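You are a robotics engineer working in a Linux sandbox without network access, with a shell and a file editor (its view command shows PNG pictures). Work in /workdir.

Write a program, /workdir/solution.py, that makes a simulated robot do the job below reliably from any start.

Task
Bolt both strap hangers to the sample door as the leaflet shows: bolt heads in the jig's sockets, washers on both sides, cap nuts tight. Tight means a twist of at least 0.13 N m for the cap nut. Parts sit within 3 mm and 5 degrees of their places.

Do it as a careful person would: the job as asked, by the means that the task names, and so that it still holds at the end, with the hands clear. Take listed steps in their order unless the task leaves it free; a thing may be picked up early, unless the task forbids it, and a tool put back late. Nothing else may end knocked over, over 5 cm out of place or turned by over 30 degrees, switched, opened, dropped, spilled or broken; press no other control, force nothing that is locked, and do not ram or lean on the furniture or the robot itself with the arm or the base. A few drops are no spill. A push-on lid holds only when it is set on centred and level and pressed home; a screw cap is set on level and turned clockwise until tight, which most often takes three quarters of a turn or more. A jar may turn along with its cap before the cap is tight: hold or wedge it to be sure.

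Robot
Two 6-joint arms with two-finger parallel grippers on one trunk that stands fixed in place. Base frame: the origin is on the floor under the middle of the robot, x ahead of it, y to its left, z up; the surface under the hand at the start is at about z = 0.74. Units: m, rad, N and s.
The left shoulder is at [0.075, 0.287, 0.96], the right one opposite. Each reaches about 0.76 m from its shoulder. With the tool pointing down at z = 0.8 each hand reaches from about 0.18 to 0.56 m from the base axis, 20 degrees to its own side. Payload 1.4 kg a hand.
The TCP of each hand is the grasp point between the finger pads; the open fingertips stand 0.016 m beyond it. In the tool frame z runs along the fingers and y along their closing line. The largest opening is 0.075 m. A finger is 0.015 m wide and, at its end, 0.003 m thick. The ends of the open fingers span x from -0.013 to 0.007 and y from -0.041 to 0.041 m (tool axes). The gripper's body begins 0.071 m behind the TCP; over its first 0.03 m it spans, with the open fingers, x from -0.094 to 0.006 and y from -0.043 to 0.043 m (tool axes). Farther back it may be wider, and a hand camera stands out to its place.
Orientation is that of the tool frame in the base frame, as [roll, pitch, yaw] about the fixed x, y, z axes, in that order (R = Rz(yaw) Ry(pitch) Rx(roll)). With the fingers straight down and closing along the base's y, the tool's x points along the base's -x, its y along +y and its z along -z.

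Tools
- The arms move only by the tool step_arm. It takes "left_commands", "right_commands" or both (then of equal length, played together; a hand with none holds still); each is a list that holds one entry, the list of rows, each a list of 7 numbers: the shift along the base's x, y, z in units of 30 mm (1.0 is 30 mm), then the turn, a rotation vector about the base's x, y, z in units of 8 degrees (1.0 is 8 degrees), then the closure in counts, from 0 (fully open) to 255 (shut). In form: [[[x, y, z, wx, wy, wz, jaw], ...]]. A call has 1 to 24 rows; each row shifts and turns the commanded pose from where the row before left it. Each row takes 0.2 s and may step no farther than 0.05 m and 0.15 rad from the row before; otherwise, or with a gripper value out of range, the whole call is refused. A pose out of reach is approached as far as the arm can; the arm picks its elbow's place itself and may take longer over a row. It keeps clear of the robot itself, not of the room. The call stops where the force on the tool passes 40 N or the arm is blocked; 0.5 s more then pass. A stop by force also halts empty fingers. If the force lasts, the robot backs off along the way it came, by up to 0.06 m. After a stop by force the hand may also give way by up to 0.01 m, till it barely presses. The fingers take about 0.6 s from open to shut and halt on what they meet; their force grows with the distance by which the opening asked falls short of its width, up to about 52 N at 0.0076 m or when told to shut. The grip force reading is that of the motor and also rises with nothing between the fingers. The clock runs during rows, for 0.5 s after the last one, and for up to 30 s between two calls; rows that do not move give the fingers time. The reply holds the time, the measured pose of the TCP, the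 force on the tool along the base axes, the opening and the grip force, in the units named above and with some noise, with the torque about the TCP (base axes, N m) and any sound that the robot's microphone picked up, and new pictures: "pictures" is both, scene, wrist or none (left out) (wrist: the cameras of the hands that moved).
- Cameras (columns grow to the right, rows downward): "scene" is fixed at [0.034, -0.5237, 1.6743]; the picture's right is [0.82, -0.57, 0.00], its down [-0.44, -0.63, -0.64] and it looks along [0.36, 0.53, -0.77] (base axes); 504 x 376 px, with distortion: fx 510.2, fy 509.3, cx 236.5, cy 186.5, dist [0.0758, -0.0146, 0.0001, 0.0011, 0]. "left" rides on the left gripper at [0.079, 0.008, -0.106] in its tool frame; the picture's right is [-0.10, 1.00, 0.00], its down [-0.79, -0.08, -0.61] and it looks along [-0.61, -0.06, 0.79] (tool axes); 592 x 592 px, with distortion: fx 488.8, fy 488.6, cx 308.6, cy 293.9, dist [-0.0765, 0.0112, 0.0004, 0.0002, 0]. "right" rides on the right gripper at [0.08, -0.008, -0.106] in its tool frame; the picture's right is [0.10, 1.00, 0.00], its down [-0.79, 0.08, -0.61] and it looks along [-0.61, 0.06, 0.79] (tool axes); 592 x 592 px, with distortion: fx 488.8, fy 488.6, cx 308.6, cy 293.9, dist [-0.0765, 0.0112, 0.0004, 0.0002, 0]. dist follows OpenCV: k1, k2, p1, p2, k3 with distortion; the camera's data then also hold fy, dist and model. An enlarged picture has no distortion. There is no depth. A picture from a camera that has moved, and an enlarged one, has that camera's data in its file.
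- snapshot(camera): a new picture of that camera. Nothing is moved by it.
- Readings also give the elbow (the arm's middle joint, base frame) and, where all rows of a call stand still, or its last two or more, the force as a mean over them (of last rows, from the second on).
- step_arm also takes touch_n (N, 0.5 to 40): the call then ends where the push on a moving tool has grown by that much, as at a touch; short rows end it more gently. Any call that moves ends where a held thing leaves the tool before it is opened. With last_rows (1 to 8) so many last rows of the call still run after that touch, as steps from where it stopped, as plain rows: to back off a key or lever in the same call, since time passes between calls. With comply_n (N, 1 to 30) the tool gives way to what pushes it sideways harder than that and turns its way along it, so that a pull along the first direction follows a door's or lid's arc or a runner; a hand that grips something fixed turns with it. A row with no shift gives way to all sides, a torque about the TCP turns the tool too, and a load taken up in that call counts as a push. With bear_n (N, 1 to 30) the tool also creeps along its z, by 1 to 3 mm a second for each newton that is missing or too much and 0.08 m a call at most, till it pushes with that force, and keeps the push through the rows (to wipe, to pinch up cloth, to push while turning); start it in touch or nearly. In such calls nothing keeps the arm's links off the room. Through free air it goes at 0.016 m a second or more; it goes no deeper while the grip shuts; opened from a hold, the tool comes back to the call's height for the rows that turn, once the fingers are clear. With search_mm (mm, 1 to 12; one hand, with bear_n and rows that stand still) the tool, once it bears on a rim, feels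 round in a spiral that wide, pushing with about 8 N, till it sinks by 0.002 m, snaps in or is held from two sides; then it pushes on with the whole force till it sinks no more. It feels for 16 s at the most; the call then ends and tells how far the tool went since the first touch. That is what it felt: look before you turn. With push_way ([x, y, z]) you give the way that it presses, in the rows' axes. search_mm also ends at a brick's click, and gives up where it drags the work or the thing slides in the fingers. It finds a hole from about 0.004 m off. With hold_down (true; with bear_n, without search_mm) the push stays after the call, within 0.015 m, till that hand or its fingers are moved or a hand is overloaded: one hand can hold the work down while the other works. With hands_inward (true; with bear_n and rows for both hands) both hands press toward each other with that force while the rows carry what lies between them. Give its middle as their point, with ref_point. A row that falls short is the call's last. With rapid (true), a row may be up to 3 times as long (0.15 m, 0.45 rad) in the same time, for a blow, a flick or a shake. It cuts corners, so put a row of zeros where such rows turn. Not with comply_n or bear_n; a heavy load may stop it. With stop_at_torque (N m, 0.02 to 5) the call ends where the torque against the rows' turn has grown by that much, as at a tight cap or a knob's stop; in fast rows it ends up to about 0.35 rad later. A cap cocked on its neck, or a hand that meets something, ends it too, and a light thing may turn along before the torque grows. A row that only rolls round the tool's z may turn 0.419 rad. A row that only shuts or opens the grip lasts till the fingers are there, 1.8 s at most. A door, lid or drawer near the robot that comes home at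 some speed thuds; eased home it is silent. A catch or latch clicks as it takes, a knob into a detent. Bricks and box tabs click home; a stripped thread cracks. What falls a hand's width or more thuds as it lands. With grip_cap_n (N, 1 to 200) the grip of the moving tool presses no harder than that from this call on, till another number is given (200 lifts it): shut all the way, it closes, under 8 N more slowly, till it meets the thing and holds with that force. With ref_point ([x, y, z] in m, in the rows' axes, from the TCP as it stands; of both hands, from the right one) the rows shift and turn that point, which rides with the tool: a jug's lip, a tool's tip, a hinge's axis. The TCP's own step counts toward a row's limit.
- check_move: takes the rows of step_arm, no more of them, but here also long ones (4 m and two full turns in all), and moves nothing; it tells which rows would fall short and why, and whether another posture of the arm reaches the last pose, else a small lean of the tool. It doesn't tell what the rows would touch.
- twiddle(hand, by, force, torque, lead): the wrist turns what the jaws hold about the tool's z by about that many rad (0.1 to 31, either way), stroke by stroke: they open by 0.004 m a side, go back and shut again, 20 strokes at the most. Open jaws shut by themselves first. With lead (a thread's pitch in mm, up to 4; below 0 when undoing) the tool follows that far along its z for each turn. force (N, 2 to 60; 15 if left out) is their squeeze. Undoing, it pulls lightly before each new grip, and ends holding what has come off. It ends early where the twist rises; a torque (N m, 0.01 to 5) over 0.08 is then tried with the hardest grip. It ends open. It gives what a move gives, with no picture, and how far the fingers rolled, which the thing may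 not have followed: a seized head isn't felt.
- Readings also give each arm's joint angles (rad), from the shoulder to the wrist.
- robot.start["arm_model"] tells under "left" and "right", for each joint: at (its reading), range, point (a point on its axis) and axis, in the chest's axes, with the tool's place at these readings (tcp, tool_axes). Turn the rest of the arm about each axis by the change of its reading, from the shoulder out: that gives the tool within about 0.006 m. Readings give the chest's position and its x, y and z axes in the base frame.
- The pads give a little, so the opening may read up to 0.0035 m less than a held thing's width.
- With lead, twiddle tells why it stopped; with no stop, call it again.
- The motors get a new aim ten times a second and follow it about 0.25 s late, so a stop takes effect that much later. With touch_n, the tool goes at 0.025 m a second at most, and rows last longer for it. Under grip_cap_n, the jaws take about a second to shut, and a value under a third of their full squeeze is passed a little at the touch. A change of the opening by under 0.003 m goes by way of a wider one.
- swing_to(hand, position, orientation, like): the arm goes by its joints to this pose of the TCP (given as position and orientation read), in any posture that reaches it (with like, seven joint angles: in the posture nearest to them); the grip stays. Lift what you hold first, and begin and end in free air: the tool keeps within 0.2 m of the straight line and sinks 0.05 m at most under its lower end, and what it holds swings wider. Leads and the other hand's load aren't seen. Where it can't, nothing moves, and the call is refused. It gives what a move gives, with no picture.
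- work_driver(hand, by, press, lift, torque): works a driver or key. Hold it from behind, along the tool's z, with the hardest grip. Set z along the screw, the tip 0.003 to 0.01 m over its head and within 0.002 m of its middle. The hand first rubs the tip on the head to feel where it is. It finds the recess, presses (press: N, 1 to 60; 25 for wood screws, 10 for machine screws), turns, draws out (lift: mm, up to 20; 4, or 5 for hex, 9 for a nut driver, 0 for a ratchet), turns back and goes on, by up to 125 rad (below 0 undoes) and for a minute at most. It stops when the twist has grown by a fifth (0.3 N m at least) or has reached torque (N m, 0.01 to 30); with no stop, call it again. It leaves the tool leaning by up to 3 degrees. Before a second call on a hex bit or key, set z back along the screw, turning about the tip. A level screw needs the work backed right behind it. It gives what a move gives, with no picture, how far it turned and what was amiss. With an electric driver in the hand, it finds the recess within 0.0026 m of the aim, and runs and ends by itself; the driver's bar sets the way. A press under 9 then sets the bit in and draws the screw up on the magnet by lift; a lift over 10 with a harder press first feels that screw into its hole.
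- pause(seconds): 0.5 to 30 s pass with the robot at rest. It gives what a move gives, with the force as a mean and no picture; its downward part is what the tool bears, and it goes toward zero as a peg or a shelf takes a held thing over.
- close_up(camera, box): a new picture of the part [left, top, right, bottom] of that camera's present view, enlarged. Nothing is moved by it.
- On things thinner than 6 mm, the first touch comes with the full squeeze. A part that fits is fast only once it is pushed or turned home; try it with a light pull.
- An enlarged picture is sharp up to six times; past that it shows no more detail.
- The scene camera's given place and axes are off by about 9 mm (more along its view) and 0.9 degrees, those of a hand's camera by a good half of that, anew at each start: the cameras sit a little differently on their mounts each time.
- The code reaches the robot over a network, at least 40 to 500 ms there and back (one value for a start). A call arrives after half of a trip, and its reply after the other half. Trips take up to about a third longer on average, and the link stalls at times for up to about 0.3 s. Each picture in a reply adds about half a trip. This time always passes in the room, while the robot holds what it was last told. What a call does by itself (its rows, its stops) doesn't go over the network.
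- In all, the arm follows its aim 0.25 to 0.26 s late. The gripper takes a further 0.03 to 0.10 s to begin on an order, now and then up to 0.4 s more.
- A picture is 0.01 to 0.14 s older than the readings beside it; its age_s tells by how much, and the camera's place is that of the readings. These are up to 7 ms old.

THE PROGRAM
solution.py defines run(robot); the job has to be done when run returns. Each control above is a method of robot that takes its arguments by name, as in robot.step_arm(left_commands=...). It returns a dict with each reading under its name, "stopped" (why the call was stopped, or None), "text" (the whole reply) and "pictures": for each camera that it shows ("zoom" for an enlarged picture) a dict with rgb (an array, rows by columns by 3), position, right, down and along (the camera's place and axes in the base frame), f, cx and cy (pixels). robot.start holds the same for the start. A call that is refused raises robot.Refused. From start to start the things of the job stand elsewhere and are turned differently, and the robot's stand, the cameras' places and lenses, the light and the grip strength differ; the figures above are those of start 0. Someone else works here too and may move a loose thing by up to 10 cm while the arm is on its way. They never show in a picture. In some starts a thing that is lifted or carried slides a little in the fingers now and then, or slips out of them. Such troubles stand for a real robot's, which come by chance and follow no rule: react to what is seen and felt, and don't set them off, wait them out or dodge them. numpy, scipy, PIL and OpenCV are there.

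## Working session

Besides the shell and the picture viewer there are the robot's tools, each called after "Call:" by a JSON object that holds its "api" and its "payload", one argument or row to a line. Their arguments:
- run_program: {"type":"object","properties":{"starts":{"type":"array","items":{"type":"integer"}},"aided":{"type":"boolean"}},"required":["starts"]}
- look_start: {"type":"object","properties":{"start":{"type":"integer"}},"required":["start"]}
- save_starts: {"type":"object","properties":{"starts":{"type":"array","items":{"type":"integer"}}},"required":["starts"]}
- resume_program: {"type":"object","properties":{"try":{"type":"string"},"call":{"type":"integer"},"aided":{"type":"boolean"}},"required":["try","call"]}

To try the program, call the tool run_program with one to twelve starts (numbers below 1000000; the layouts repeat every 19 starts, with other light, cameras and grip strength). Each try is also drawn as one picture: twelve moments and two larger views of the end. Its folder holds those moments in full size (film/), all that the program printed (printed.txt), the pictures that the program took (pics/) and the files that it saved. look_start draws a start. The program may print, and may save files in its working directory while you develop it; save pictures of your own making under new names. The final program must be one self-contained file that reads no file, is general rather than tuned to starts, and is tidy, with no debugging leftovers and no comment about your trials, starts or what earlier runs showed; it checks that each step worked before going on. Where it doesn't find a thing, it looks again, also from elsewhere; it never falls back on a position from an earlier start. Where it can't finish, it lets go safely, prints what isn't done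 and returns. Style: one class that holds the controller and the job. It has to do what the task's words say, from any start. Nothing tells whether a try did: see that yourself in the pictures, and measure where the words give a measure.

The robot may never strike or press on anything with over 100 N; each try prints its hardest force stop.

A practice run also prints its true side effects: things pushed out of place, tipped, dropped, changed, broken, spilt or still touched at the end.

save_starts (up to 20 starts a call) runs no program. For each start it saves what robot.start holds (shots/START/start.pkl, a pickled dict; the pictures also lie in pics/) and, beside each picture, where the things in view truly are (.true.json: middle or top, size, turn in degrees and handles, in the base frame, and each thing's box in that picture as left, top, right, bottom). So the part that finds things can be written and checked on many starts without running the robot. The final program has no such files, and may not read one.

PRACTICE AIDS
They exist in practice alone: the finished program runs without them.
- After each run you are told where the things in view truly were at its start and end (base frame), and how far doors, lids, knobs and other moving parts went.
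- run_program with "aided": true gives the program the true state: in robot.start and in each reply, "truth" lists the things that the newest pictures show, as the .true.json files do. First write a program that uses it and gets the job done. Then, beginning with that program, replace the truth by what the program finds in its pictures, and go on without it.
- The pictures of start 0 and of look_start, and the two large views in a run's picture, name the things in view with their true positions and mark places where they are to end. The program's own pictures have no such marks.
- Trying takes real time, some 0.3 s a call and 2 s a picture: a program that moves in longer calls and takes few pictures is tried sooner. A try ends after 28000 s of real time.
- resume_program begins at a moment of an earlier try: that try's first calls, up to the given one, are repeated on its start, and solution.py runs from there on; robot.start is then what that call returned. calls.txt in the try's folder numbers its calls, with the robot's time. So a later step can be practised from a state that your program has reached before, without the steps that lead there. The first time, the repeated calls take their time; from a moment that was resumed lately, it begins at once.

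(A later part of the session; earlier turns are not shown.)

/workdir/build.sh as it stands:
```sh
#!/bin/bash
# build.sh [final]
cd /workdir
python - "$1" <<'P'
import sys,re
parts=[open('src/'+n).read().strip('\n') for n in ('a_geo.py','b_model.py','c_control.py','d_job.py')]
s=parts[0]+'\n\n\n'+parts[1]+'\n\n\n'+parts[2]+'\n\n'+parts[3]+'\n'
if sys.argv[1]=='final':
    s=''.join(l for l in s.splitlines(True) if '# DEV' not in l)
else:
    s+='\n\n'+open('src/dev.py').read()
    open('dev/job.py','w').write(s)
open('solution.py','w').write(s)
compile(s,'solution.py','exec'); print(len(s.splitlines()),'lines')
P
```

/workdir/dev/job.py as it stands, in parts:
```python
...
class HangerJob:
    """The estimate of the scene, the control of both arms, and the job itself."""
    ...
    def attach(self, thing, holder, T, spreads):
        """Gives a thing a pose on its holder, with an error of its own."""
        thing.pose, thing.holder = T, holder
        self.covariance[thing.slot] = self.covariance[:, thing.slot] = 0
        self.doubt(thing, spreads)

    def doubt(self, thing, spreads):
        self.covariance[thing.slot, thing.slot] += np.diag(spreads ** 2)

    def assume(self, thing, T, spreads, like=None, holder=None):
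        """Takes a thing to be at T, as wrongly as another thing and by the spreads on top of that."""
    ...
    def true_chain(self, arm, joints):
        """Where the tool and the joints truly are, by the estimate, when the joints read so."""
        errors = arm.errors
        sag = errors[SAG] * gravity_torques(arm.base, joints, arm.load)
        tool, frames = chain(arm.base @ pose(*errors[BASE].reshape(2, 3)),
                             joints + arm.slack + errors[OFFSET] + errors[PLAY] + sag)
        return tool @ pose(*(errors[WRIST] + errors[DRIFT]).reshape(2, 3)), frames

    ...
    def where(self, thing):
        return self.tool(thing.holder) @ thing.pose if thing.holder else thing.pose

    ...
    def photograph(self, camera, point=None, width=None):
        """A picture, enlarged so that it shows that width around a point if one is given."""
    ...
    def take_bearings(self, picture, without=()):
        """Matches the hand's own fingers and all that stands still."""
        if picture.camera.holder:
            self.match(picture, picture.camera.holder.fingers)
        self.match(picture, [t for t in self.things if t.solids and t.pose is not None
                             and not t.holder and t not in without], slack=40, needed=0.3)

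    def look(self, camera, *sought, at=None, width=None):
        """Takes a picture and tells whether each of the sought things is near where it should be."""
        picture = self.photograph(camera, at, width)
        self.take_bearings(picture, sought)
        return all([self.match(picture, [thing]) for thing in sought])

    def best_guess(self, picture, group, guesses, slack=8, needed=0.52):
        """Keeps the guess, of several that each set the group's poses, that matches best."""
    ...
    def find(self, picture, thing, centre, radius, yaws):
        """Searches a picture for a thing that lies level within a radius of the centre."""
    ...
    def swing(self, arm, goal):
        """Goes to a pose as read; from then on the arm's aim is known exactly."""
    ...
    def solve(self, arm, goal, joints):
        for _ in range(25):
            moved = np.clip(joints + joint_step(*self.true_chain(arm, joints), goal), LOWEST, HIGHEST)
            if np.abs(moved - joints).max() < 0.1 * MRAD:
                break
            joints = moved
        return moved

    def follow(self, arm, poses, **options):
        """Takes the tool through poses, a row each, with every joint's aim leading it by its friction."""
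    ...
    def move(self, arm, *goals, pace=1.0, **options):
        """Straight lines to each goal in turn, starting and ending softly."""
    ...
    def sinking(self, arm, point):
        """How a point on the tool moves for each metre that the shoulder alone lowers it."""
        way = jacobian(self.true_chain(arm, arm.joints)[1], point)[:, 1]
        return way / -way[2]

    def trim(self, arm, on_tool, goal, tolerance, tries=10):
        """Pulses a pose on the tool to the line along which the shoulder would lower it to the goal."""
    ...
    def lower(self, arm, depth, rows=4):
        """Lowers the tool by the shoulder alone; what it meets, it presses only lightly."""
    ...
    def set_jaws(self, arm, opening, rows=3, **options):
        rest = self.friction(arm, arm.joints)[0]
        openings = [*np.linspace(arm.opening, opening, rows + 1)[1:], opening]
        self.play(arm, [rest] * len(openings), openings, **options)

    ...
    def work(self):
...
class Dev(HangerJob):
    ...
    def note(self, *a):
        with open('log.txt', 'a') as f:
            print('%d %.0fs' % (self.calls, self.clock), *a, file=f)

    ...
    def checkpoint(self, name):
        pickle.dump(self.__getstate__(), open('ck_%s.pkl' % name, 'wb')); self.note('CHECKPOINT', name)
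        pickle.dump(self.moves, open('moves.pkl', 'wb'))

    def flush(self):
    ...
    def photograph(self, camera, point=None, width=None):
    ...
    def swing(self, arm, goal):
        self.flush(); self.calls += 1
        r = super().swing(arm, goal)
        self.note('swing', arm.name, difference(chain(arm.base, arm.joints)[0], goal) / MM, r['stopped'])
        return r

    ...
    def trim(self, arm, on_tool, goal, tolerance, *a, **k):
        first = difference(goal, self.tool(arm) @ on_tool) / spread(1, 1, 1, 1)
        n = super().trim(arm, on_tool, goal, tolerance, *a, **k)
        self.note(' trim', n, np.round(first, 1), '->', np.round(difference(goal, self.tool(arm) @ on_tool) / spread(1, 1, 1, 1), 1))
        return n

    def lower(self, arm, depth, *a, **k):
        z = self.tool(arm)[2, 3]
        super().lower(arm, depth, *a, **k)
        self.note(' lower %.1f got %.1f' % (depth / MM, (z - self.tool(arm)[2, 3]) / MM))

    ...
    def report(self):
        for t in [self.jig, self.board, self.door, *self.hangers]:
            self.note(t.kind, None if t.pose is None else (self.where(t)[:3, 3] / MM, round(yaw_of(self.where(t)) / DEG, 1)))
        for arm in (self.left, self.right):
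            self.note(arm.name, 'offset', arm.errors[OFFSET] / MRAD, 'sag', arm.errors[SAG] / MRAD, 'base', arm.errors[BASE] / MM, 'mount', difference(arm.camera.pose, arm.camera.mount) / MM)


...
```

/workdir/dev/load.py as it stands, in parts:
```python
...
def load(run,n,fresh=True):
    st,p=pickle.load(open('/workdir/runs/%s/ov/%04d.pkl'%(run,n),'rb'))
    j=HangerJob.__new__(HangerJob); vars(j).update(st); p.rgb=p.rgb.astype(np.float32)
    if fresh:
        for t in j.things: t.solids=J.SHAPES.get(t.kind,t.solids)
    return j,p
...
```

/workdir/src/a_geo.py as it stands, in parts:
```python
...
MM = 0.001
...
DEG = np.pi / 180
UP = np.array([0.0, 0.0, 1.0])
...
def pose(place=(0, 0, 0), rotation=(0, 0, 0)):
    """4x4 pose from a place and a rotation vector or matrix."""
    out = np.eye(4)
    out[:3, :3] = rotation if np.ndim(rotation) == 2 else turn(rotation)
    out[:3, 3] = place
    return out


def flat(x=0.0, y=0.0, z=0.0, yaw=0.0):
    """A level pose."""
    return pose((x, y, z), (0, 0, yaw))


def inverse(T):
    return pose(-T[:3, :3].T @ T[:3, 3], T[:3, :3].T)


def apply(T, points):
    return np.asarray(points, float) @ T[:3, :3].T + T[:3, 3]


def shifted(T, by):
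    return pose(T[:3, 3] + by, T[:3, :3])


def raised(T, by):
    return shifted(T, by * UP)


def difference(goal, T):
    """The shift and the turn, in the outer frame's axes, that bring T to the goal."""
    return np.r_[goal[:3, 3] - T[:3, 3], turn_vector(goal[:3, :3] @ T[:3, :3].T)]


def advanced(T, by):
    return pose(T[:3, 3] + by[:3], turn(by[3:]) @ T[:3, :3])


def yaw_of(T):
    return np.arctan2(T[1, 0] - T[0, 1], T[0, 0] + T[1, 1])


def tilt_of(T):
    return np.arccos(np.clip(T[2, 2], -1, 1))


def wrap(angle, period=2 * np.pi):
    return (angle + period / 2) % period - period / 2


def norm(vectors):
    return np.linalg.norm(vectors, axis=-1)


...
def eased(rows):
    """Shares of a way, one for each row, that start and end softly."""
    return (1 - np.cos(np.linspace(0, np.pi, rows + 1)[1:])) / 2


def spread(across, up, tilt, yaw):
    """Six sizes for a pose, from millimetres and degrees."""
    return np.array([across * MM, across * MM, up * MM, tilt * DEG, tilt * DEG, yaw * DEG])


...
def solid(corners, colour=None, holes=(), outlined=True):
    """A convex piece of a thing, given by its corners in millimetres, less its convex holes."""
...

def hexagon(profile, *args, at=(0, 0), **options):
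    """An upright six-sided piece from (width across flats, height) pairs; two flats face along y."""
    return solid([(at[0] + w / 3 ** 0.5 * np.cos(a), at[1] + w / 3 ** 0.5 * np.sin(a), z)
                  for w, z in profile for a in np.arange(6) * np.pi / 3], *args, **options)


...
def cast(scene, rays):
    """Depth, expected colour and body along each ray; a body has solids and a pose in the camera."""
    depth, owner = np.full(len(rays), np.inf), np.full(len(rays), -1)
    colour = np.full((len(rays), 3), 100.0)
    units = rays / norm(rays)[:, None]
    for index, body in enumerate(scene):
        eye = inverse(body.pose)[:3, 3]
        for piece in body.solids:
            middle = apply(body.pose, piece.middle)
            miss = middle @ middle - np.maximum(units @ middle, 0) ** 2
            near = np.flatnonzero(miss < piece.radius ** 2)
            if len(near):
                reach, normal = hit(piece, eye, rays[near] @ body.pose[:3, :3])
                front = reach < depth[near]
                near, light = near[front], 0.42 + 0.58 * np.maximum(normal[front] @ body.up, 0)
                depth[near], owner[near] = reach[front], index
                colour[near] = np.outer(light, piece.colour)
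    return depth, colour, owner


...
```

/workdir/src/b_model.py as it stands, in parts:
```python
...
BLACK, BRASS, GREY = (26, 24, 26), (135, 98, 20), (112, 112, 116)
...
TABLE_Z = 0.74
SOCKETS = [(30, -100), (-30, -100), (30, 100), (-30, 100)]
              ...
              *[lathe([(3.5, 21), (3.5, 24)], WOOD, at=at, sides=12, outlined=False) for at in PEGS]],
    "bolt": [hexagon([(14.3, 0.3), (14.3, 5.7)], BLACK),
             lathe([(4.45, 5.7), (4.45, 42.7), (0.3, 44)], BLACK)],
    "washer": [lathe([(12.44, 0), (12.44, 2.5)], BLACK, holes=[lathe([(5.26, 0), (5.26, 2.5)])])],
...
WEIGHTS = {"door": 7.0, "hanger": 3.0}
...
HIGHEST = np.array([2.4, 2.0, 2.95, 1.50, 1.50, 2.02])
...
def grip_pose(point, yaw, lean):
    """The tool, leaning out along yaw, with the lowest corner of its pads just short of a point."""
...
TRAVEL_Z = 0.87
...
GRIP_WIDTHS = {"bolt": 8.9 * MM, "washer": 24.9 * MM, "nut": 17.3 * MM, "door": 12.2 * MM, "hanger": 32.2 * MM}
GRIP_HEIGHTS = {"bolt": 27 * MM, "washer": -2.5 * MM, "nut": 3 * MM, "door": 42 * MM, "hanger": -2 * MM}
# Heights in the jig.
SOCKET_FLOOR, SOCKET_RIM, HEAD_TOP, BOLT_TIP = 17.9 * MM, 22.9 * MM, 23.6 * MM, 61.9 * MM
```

View /workdir/tmp/a.png

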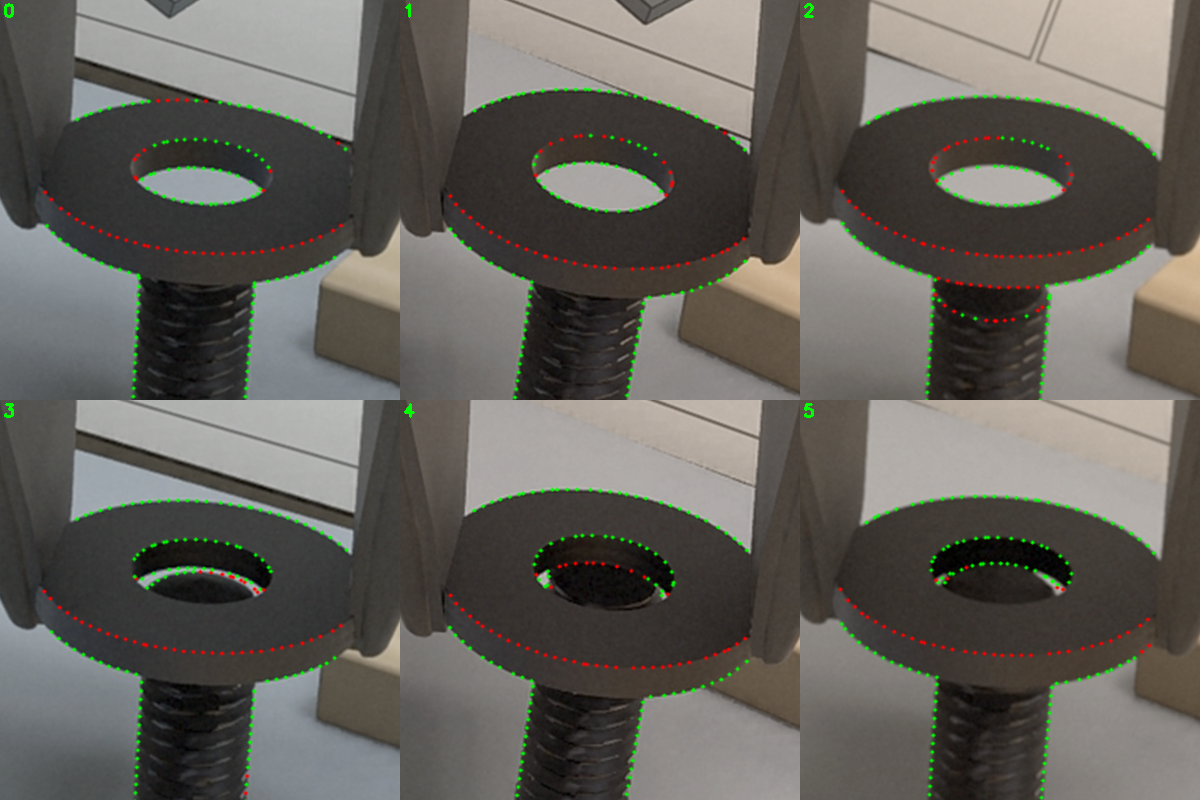

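```bash
cd /workdir && python - <<'E'
s=open('src/a_geo.py').read()
s=s.replace("colour[near] = np.outer(light, piece.colour)","colour[near] = np.maximum(np.outer(light, piece.colour), 22)")
s=s.replace('''def hexagon(profile, *args, at=(0, 0), **options):
    """An upright six-sided piece from (width across flats, height) pairs; two flats face along y."""
    return solid([(at[0] + w / 3 ** 0.5 * np.cos(a), at[1] + w / 3 ** 0.5 * np.sin(a), z)
                  for w, z in profile for a in np.arange(6) * np.pi / 3], *args, **options)''','''def hexagon(profile, *args, at=(0, 0), faces=(), **options):
    """An upright six-sided piece from (width across flats, height) pairs; two flats face along y."""
    corners = [(w / 3 ** 0.5, a, z) for w, z in profile for a in range(0, 360, 60)]
    corners += [(r, a, z) for r, z in faces for a in range(0, 360, 15)]
    return solid([(at[0] + r * np.cos(a * DEG), at[1] + r * np.sin(a * DEG), z) for r, a, z in corners],
                 *args, **options)''')
open('src/a_geo.py','w').write(s)
s=open('src/b_model.py').read()
s=s.replace("hexagon([(14.3, 0.3), (14.3, 5.7)], BLACK)","hexagon([(14.3, 0.7), (14.3, 5)], BLACK, faces=[(6.9, 0), (6.9, 5.7)])")
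s=s.replace("(4.45, 42.7), (0.3, 44)","(4.45, 42.5), (0.3, 43.9)")
s=s.replace('''GRIP_HEIGHTS = {"bolt": 27 * MM, "washer": -2.5 * MM, "nut": 3 * MM, "door": 42 * MM, "hanger": -2 * MM}''','''GRIP_POINTS = {"bolt": (0, 0, 27), "washer": (0, 0, -2.5), "nut": (0, 0, 3), "door": (0, 0, 42), "hanger": (40, 0, -2.5)}''')
s+='''DOOR_SEAT, DOOR_TOP, STRAP_TOP, WASHER_TOP = 16 * MM, 43.8 * MM, 48.2 * MM, 50.7 * MM
HANGER_SLOPE = 9.4 * DEG
'''
open('src/b_model.py','w').write(s)
E
cat > src/d_job.py <<'E'
    # ------------------------------------------------------------ reaching

    def bearing(self, arm, point):
        return np.arctan2(*(point - arm.base[:3, 3])[1::-1])

    def elbow_at(self, arm, goal):
        """How far the elbow is bent at a goal; 0 where the arm can't get there with room to spare."""
        joints = self.solve(arm, goal, np.array([self.bearing(arm, goal[:3, 3]), 0.8, 1.4, 0.3, 0, 0]))
        miss = difference(goal, self.true_chain(arm, joints)[0])
        return joints[2] if norm(miss) < 0.003 and (np.abs(joints) < HIGHEST - 0.05).all() else 0

    def lean_for(self, arm, point, yaw):
        """The least lean with which the arm grips at a point with its elbow well bent, or None."""
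        for lean in np.arange(15, 41, 3):
            if self.elbow_at(arm, grip_pose(point, yaw, lean * DEG)) > np.interp(lean, (27, 39), (1.1, 0.8)):
                return lean * DEG
        return None

    def travel(self, arm, goal, height=TRAVEL_Z):
        """Up, across and down to a goal."""
        start = self.tool(arm)
        if norm(difference(goal, start)[:2]) < 25 * MM:
            return self.move(arm, goal)
        self.move(arm, *[raised(T, height - T[2, 3]) for T in (start, goal) if T[2, 3] < height - 5 * MM], goal,
                  pace=0.5 if arm.load else 1)

    def other(self, arm):
        return self.right if arm is self.left else self.left

    def park(self, arm):
        rest = grip_pose((0.27, 0.36 * arm.side, 0.95), 0, 0)
        if norm(difference(rest, self.tool(arm))[:3]) > 0.04:
            self.travel(arm, rest)

    # ------------------------------------------------------------ finding

    def survey(self):
        """Finds the jig, the board, the door and the hangers, from as many places as it takes."""
        for arm in (self.left, self.right):
            self.swing(arm, grip_pose((0.27, 0.36 * arm.side, 0.95), 0, 0))
        yaws = np.arange(-36, 37, 4) * DEG
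        wanted = [(self.board, (0.48, -0.2), 0), (self.jig, (0.55, 0.05), 0), (self.door, (0.46, 0.35), 0),
                  *[(hanger, (0.74, 0.35), np.pi / 2) for hanger in self.hangers]]
        views = [(self.right, 0.36, -0.22, 0), (self.right, 0.40, -0.03, 12), (self.left, 0.36, 0.35, 0),
                 (self.left, 0.50, 0.38, 0), (self.left, 0.42, 0.10, -8)]
        for arm, x, y, yaw in views:
            self.park(self.other(arm))
            self.travel(arm, grip_pose((x, y, 0.97), yaw * DEG, 10 * DEG))
            picture = self.photograph(arm.camera)
            self.take_bearings(picture)
            for thing, centre, heading in wanted:
                if thing.pose is None and norm(np.subtract(centre, (x + 0.15, y))) < 0.15:
                    self.find(picture, thing, (*centre, TABLE_Z + 0.022 * (thing.kind == 'hanger')), 0.18, heading + yaws)
        self.hangers.sort(key=lambda hanger: hanger.pose[0, 3])
        self.park(self.left)
        self.look(self.overview)

    # ------------------------------------------------------------ handling

    def seat(self, index, height):
        """A pose on the axis of one of the jig's sockets."""
        return self.where(self.jig) @ flat(*np.array(SOCKETS[index]) * MM, height)

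    def grip_point(self, part, T=None):
        return apply(self.where(part) if T is None else T, np.array(GRIP_POINTS[part.kind]) * MM)

    def inspect(self, arm, part, width=0.075):
        if part.kind in WEIGHTS:
            return self.look(arm.camera, part)
        return self.look(arm.camera, part, at=apply(self.where(part), part.solids[-1].middle * 0.6), width=width)

    def pick(self, arm, part, yaw, lean):
        def grip(height=0.0):
            point = self.grip_point(part)
            return advanced(grip_pose((*point[:2], max(point[2], TABLE_Z)), yaw, lean),
                            -height * self.sinking(arm, point))

        width = GRIP_WIDTHS[part.kind]
        arm.opening = width + 16 * MM
        self.park(self.other(arm))
        self.travel(arm, raised(grip(), 40 * MM))
        self.doubt(part, spread(0.5, 0.05, 0.1, 0))
        if not self.inspect(arm, part, 0.14):
            raise RuntimeError(f"a {part.kind} is not where it was")
        if part.kind == "nut":
            self.measure_flats(arm, part)
            yaw += wrap(yaw_of(self.where(part)) - yaw, 60 * DEG)
        self.move(arm, grip(8 * MM))
        for _ in range(3):
            self.inspect(arm, part)
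            if not self.trim(arm, np.eye(4), grip(7 * MM), spread(1, 3.5, 2, 2)):
                break
        if self.grip_point(part)[2] < TABLE_Z:
            self.lower(arm, self.tool(arm)[2, 3] - grip()[2, 3] + 2 * MM)
        else:
            self.lower(arm, self.tool(arm)[2, 3] - grip()[2, 3])
            self.trim(arm, np.eye(4), grip(), spread(1.3, 1.2, 3, 3))
        self.inspect(arm, part)  # DEV
        self.set_jaws(arm, width - (12 if part.kind in WEIGHTS else 5) * MM, rows=5)
        self.assume(part, self.where(part), spread(0.7, 0.5, 2, 2), like=part, holder=arm)
        part.pose[1, 3] -= self.grip_point(part, part.pose)[1]
        arm.held, arm.load = part, WEIGHTS.get(part.kind, 0.0)
        if arm.gap < width - 4 * MM:
            raise RuntimeError(f"a {part.kind} is not in the hand")
        self.move(arm, raised(self.tool(arm), 30 * MM), pace=0.25)
        if not (self.measure_flats(arm, part) if part.kind == "bolt" else self.inspect(arm, part, 0.06)):
            raise RuntimeError(f"a {part.kind} is not in the hand")

    def measure_flats(self, arm, part):
        """Finds how a six-sided part is turned about its axis."""
        def twist(angle):
            self.assume(part, self.where(part) @ flat(yaw=angle), spread(0.1, 0.05, 0.1, 6), like=part, holder=part.holder)

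        picture = self.photograph(arm.camera, apply(self.where(part), 12 * MM * UP), 0.06)
        self.take_bearings(picture, [part])
        return self.best_guess(picture, [part], [partial(twist, a) for a in np.arange(-24, 25, 12) * DEG], 25, 0.4)

    def line_up(self, arm, target, tolerance, watch=None, clearance=5 * MM):
        """Brings the held part to just over a target, a function that gives the part's pose there."""
        def hover(height):
            return advanced(target(), -height * self.sinking(arm, target()[:3, 3]))

        part = arm.held
        self.move(arm, hover(clearance + MM) @ inverse(part.pose))
        for count in range(8):
            self.doubt(part, spread(0.05, 0.05, 0.2, 0.2))
            if not self.inspect(arm, part):
                raise RuntimeError(f"a {part.kind} is not in the hand")
            if watch:
                watch()
            if not self.trim(arm, part.pose, hover(clearance), tolerance * (1 + 0.1 * count)):
                return

    def carry(self, arm, T, height=TRAVEL_Z):
        part = arm.held
        self.travel(arm, T @ inverse(part.pose), height)
        self.doubt(part, spread(0.3, 0.3, 1, 1))
        self.inspect(arm, part, 0.16)

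    def thread_on(self, arm, target, tolerance, depth, watch=None):
        """Lowers the held part through the target until it has gone in; where it catches, tries anew."""
        for _ in range(5):
            self.line_up(arm, target, tolerance, watch)
            for _ in range(2):
                self.lower_to(arm, target()[2, 3] - depth - 2.5 * MM)
                self.inspect(arm, arm.held)
                self.note("sunk", difference(self.where(arm.held), target()) / spread(1, 1, 1, 1))  # DEV
                if self.where(arm.held)[2, 3] < target()[2, 3] - depth:
                    return
        raise RuntimeError(f"a {arm.held.kind} does not go into its place")

    def let_go(self, arm, T, spreads, like):
        """Opens the hand, takes the part to settle at T, and lifts the hand clear."""
        part, arm.load = arm.held, 0.0
        self.set_jaws(arm, GRIP_WIDTHS[part.kind] + 14 * MM, rows=5)
        self.assume(part, T, spreads, like=like)
        arm.held = None
        self.move(arm, raised(self.tool(arm), 25 * MM), pace=0.4)
        seen = self.inspect(arm, part, 0.09)
        self.note("RESULT", part.kind, seen, difference(self.where(part), T) / spread(1, 1, 1, 1))  # DEV
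        return seen

    def lower_to(self, arm, height):
        self.lower(arm, self.where(arm.held)[2, 3] - height)

    def facing(self, arm, T, period=None):
        """The turn of T about its z, by whole periods if given, that has the holding hand point outward."""
        tool = T @ inverse(arm.held.pose)
        off = wrap(self.bearing(arm, T[:3, 3]) - np.arctan2(-tool[0, 1], tool[1, 1]))
        return off - wrap(off, period) if period else off

    def take(self, arm, part, T, swing=0.0):
        """Picks a part up with a lean that also serves at T."""
        points = [self.grip_point(part), self.grip_point(part, T)]
        yaws = [yaw_of(self.where(part)), yaw_of(T)] if part.kind in WEIGHTS else [self.bearing(arm, p) for p in points]
        leans = [self.lean_for(arm, point, yaw + swing) for point, yaw in zip(points, yaws)]
        self.pick(arm, part, yaws[0], max(leans[0], leans[1] + tilt_of(self.where(part)) - tilt_of(T)))

    def pass_over(self, arm, part, T):
        """Sets a part down on the bench where the other hand can take it."""
        self.take(arm, part, T)
        if part.kind not in WEIGHTS:
            T = T @ flat(yaw=self.facing(arm, T))
        self.carry(arm, raised(T, 12 * MM))
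        self.trim(arm, part.pose, raised(T, 10 * MM), spread(8, 6, 2, 10))
        self.lower_to(arm, T[2, 3] - 2 * MM)
        self.inspect(arm, part)  # DEV
        self.let_go(arm, shifted(T, difference(self.where(part), T)[:3] * (1, 1, 0)), spread(2.5, 0.1, 0.2, 3), None)

    def fit(self, part, index, height):
        arm = self.right if index < 2 else self.left
        if arm is self.left:
            self.pass_over(self.right, part, flat(0.345, 0.03, TABLE_Z))
        entry = SOCKET_RIM - 0.5 * MM if part.kind == "bolt" else BOLT_TIP - 1.2 * MM
        self.take(arm, part, self.seat(index, entry), 0 if part.kind == "washer" else 30 * DEG)
        yaw = self.facing(arm, self.seat(index, entry), 60 * DEG if part.kind == "bolt" else None)
        if part.kind == "nut":
            yaw += 30 * DEG

        def target():
            T = self.seat(index, entry) @ flat(yaw=yaw)
            return T if part.kind == "bolt" else pose(apply(self.where(self.bolts[index]), (entry - SOCKET_FLOOR) * UP), T[:3, :3])

        self.carry(arm, raised(target(), 25 * MM))
        if part.kind == "bolt":
            self.thread_on(arm, target, spread(0.6, 2, 2, 2), 1.8 * MM)
            return self.let_go(arm, self.seat(index, height) @ flat(yaw=yaw), spread(0.3, 0.1, 0.2, 3), self.jig)
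        if part.kind == "washer":
            self.thread_on(arm, target, spread(0.45, 2, 4, 10), 1.5 * MM)
            return self.let_go(arm, self.seat(index, height) @ flat(yaw=yaw), spread(0.7, 0.3, 1, 0), self.jig)
        self.line_up(arm, target, spread(0.4, 2, 1.5, 10))
        self.lower_to(arm, target()[2, 3] - 5 * MM)

    def fit_door(self):
        def at(height):
            return self.where(self.jig) @ flat(-45 * MM, 0, height)

        def watch():
            self.look(self.right.camera, door)
            self.look(self.overview, door, at=at(BOLT_TIP)[:3, 3] + (0.04, 0, 0), width=0.33)

        arm, door = self.left, self.door
        self.take(arm, door, at(BOLT_TIP))
        self.carry(arm, at(BOLT_TIP + 25 * MM), 0.89)
        self.right.opening = 0.075
        self.travel(self.right, grip_pose(apply(at(0), (-0.02, -0.21, 0.10)), 55 * DEG, 28 * DEG))
        watch()
        self.thread_on(arm, lambda: at(BOLT_TIP - 11 * MM), spread(0.6, 2, 0.6, 0.25), 4 * MM, watch)
        self.line_up(arm, lambda: at(DOOR_SEAT), spread(0.8, 3, 1, 0.4), watch)
        self.lower_to(arm, at(DOOR_SEAT - 4 * MM)[2, 3])
        self.let_go(arm, at(DOOR_SEAT), spread(1, 0.5, 0.3, 0.5), self.jig)
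        watch()

    def lying(self, x, y, yaw):
        """A hanger's pose on the bare bench, where it rests on its wheel and its strap's end."""
        return flat(x, y, TABLE_Z, yaw) @ pose((-50 * MM, 0, 0), (0, -HANGER_SLOPE, 0)) @ flat(50 * MM)

    def fetch(self, hanger, T):
        """Pinches a hanger's strap from the side, which reaches farther, and lays it down at T."""
        def pinch(at, back=0.0):
            tool = at @ pose(np.array([40, 0, 2.2]) * MM, (20 * DEG, 0, 0)) @ on_strap
            return shifted(tool, back * at[:3, 1])

        arm = self.left
        on_strap = pose((0, 8 * MM, 0), np.array([[-1, 0, 0], [0, 0, -1], [0, -1, 0.0]]))
        arm.opening = 24 * MM
        self.travel(arm, raised(pinch(self.where(hanger), 45 * MM), 20 * MM))
        self.look(arm.camera, hanger)
        self.move(arm, pinch(self.where(hanger), 35 * MM))
        self.look(arm.camera, hanger)
        self.trim(arm, np.eye(4), pinch(self.where(hanger), 35 * MM), spread(3, 1.5, 2, 2))
        self.move(arm, pinch(self.where(hanger)), pace=0.3)
        self.look(arm.camera, hanger)
        self.trim(arm, np.eye(4), pinch(self.where(hanger)), spread(2.5, 2, 2, 2))
        self.set_jaws(arm, 14 * MM, rows=2)
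        self.attach(hanger, arm, inverse(flat(40 * MM, 0, 2.2 * MM) @ on_strap), spread(3, 0.5, 1.5, 4))
        arm.held, arm.load = hanger, WEIGHTS["hanger"]
        arm.opening = 8 * MM
        self.move(arm, raised(self.tool(arm), 6 * MM))
        self.set_jaws(arm, 0, rows=2)
        self.look(arm.camera, hanger)
        self.move(arm, raised(self.tool(arm), 40 * MM), pace=0.3)
        self.doubt(hanger, spread(1, 0.5, 1.5, 3))
        self.look(arm.camera, hanger)
        self.travel(arm, raised(pinch(T), 25 * MM), 0.83)
        self.doubt(hanger, spread(1, 0.5, 1.5, 3))
        self.look(arm.camera, hanger)
        self.move(arm, raised(pinch(T), 6 * MM), pace=0.3)
        self.look(arm.camera, hanger)
        arm.load = 0.0
        self.set_jaws(arm, 14 * MM, rows=4)
        arm.opening, arm.held = 22 * MM, None
        self.assume(hanger, T, spread(5, 0.3, 0.5, 4))
        self.move(arm, pinch(T))
        self.look(arm.camera, hanger)
        self.move(arm, pinch(T, 45 * MM), raised(pinch(T, 50 * MM), 40 * MM), pace=0.4)
        self.doubt(hanger, spread(3, 0.3, 0.5, 3))
        self.look(arm.camera, hanger)
        self.note("LAID", difference(self.where(hanger), T) / spread(1, 1, 1, 1))  # DEV


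def run(robot):
    HangerJob(robot).work()
E
cat > src/scenario.py <<'E'
def scenario(job, start):
    job.survey(); job.flush(); job.report()
    if start in (0, 1):
        for i in range(4): job.fit(job.bolts[i], i, SOCKET_FLOOR)
        job.checkpoint('bolts')
        for i in range(4): job.fit(job.washers[i], i, HEAD_TOP)
        job.checkpoint('washers')
        job.fit_door()
    if start == 2:
        a, nut = job.right, job.nuts[0]
        job.fit(job.bolts[1], 1, SOCKET_FLOOR)
        job.fit(nut, 1, 0)
        def rel(t): return difference(job.where(t), job.seat(1, SOCKET_FLOOR)) / spread(1, 1, 1, 1)
        job.inspect(a, nut); job.note('NUT set', rel(nut), rel(job.bolts[1]))
        b = job.bearing(a, job.seat(1, 0)[:3, 3])
        lean = np.arccos(-job.tool(a)[2, 2])
        for k in range(12):
            p = job.seat(1, 0)[:3, 3]; p[2] = job.grip_point(nut)[2]
            r = job.follow(a, [grip_pose(p - 3 * MM * UP, b + (30 - 60 * s) * DEG, lean) for s in eased(10)])
            job.note(r['text'][-250:] if k == 0 else r['right_torque'])
            job.doubt(nut, spread(1, 1, 2, 2)); job.doubt(job.bolts[1], spread(.3, .3, 2, 2))
            job.inspect(a, nut, .1); job.note('NUT turned', k, rel(nut), rel(job.bolts[1]))
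            job.set_jaws(a, 32 * MM)
            job.assume(nut, job.where(nut), spread(1.5, 1, 2, 2), like=nut); job.doubt(job.bolts[1], spread(.3, .3, 2, 2))
            job.follow(a, [grip_pose(p, b - (30 - 60 * s) * DEG, lean) for s in eased(7)])
            job.inspect(a, nut, .1); job.note('NUT free', k, rel(nut), rel(job.bolts[1]))
            job.trim(a, np.eye(4), grip_pose(job.grip_point(nut), b + 30 * DEG, lean), spread(1.3, 1.5, 3, 3))
            job.set_jaws(a, 13 * MM)
            job.assume(nut, job.where(nut), spread(1, .5, 2, 2), like=nut, holder=a)
        job.set_jaws(a, 32 * MM); job.move(a, raised(job.tool(a), .04))
    if start in (3, 12):
        job.take(job.left, job.door, job.where(job.jig) @ flat(-.045, 0, .06))
        job.carry(job.left, job.where(job.jig) @ flat(-.045, 0, .035), .87)
        job.lower_to(job.left, .752); job.let_go(job.left, job.where(job.door), spread(3, 3, 2, 2), None)
        job.fetch(job.hangers[0], job.lying(.42, .29, 45 * DEG))
        job.pass_over(job.left, job.hangers[0], job.lying(.33, 0.0, 65 * DEG))
        job.fetch(job.hangers[1], job.lying(.42, .29, 45 * DEG))
E
./build.sh; (for s in 2 3; do OMP_NUM_THREADS=1 python dev/mock.py $s; done) & OMP_NUM_THREADS=1 python dev/mock.py 0; wait; grep -h "PICK\|RESULT\|LAID" tmp/m_start[03]/log.txt | sed 's/  */ /g'; python - <<'E'
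import pickle,numpy as np
np.set_printoptions(precision=2,suppress=True)
for s in (0,2,3):
  M=pickle.load(open(f'/workdir/tmp/m_start{s}/moves.pkl','rb'))
  for a in ('left','right'):
    Q=np.concatenate([m['aims'] for m in M if m['arm']==a]); print(s,a,Q.min(0),Q.max(0))
E
```

```text
1379 lines
y", line 1337, in swing
    r = super().swing(arm, goal)
  File "/workdir/dev/job.py", line 877, in swing
    reply = self.robot.swing_to(hand=arm.name, position=goal[:3, 3].tolist(), orientation=angles.tolist())
            ^^^^^^^^^^^^^^^^^^^
AttributeError: 'R' object has no attribute 'swing_to'

calls 1 clock 0.0 real 0 cpu 1
y", line 1337, in swing
    r = super().swing(arm, goal)
  File "/workdir/dev/job.py", line 877, in swing
    reply = self.robot.swing_to(hand=arm.name, position=goal[:3, 3].tolist(), orientation=angles.tolist())
            ^^^^^^^^^^^^^^^^^^^
AttributeError: 'R' object has no attribute 'swing_to'

calls 1 clock 0.0 real 0 cpu 1
y", line 1337, in swing
    r = super().swing(arm, goal)
  File "/workdir/dev/job.py", line 877, in swing
    reply = self.robot.swing_to(hand=arm.name, position=goal[:3, 3].tolist(), orientation=angles.tolist())
            ^^^^^^^^^^^^^^^^^^^
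AttributeError: 'R' object has no attribute 'swing_to'

calls 1 clock 0.0 real 0 cpu 0Traceback (most recent call last):
  File "<stdin>", line 6, in <module>
ValueError: need at least one array to concatenate
```

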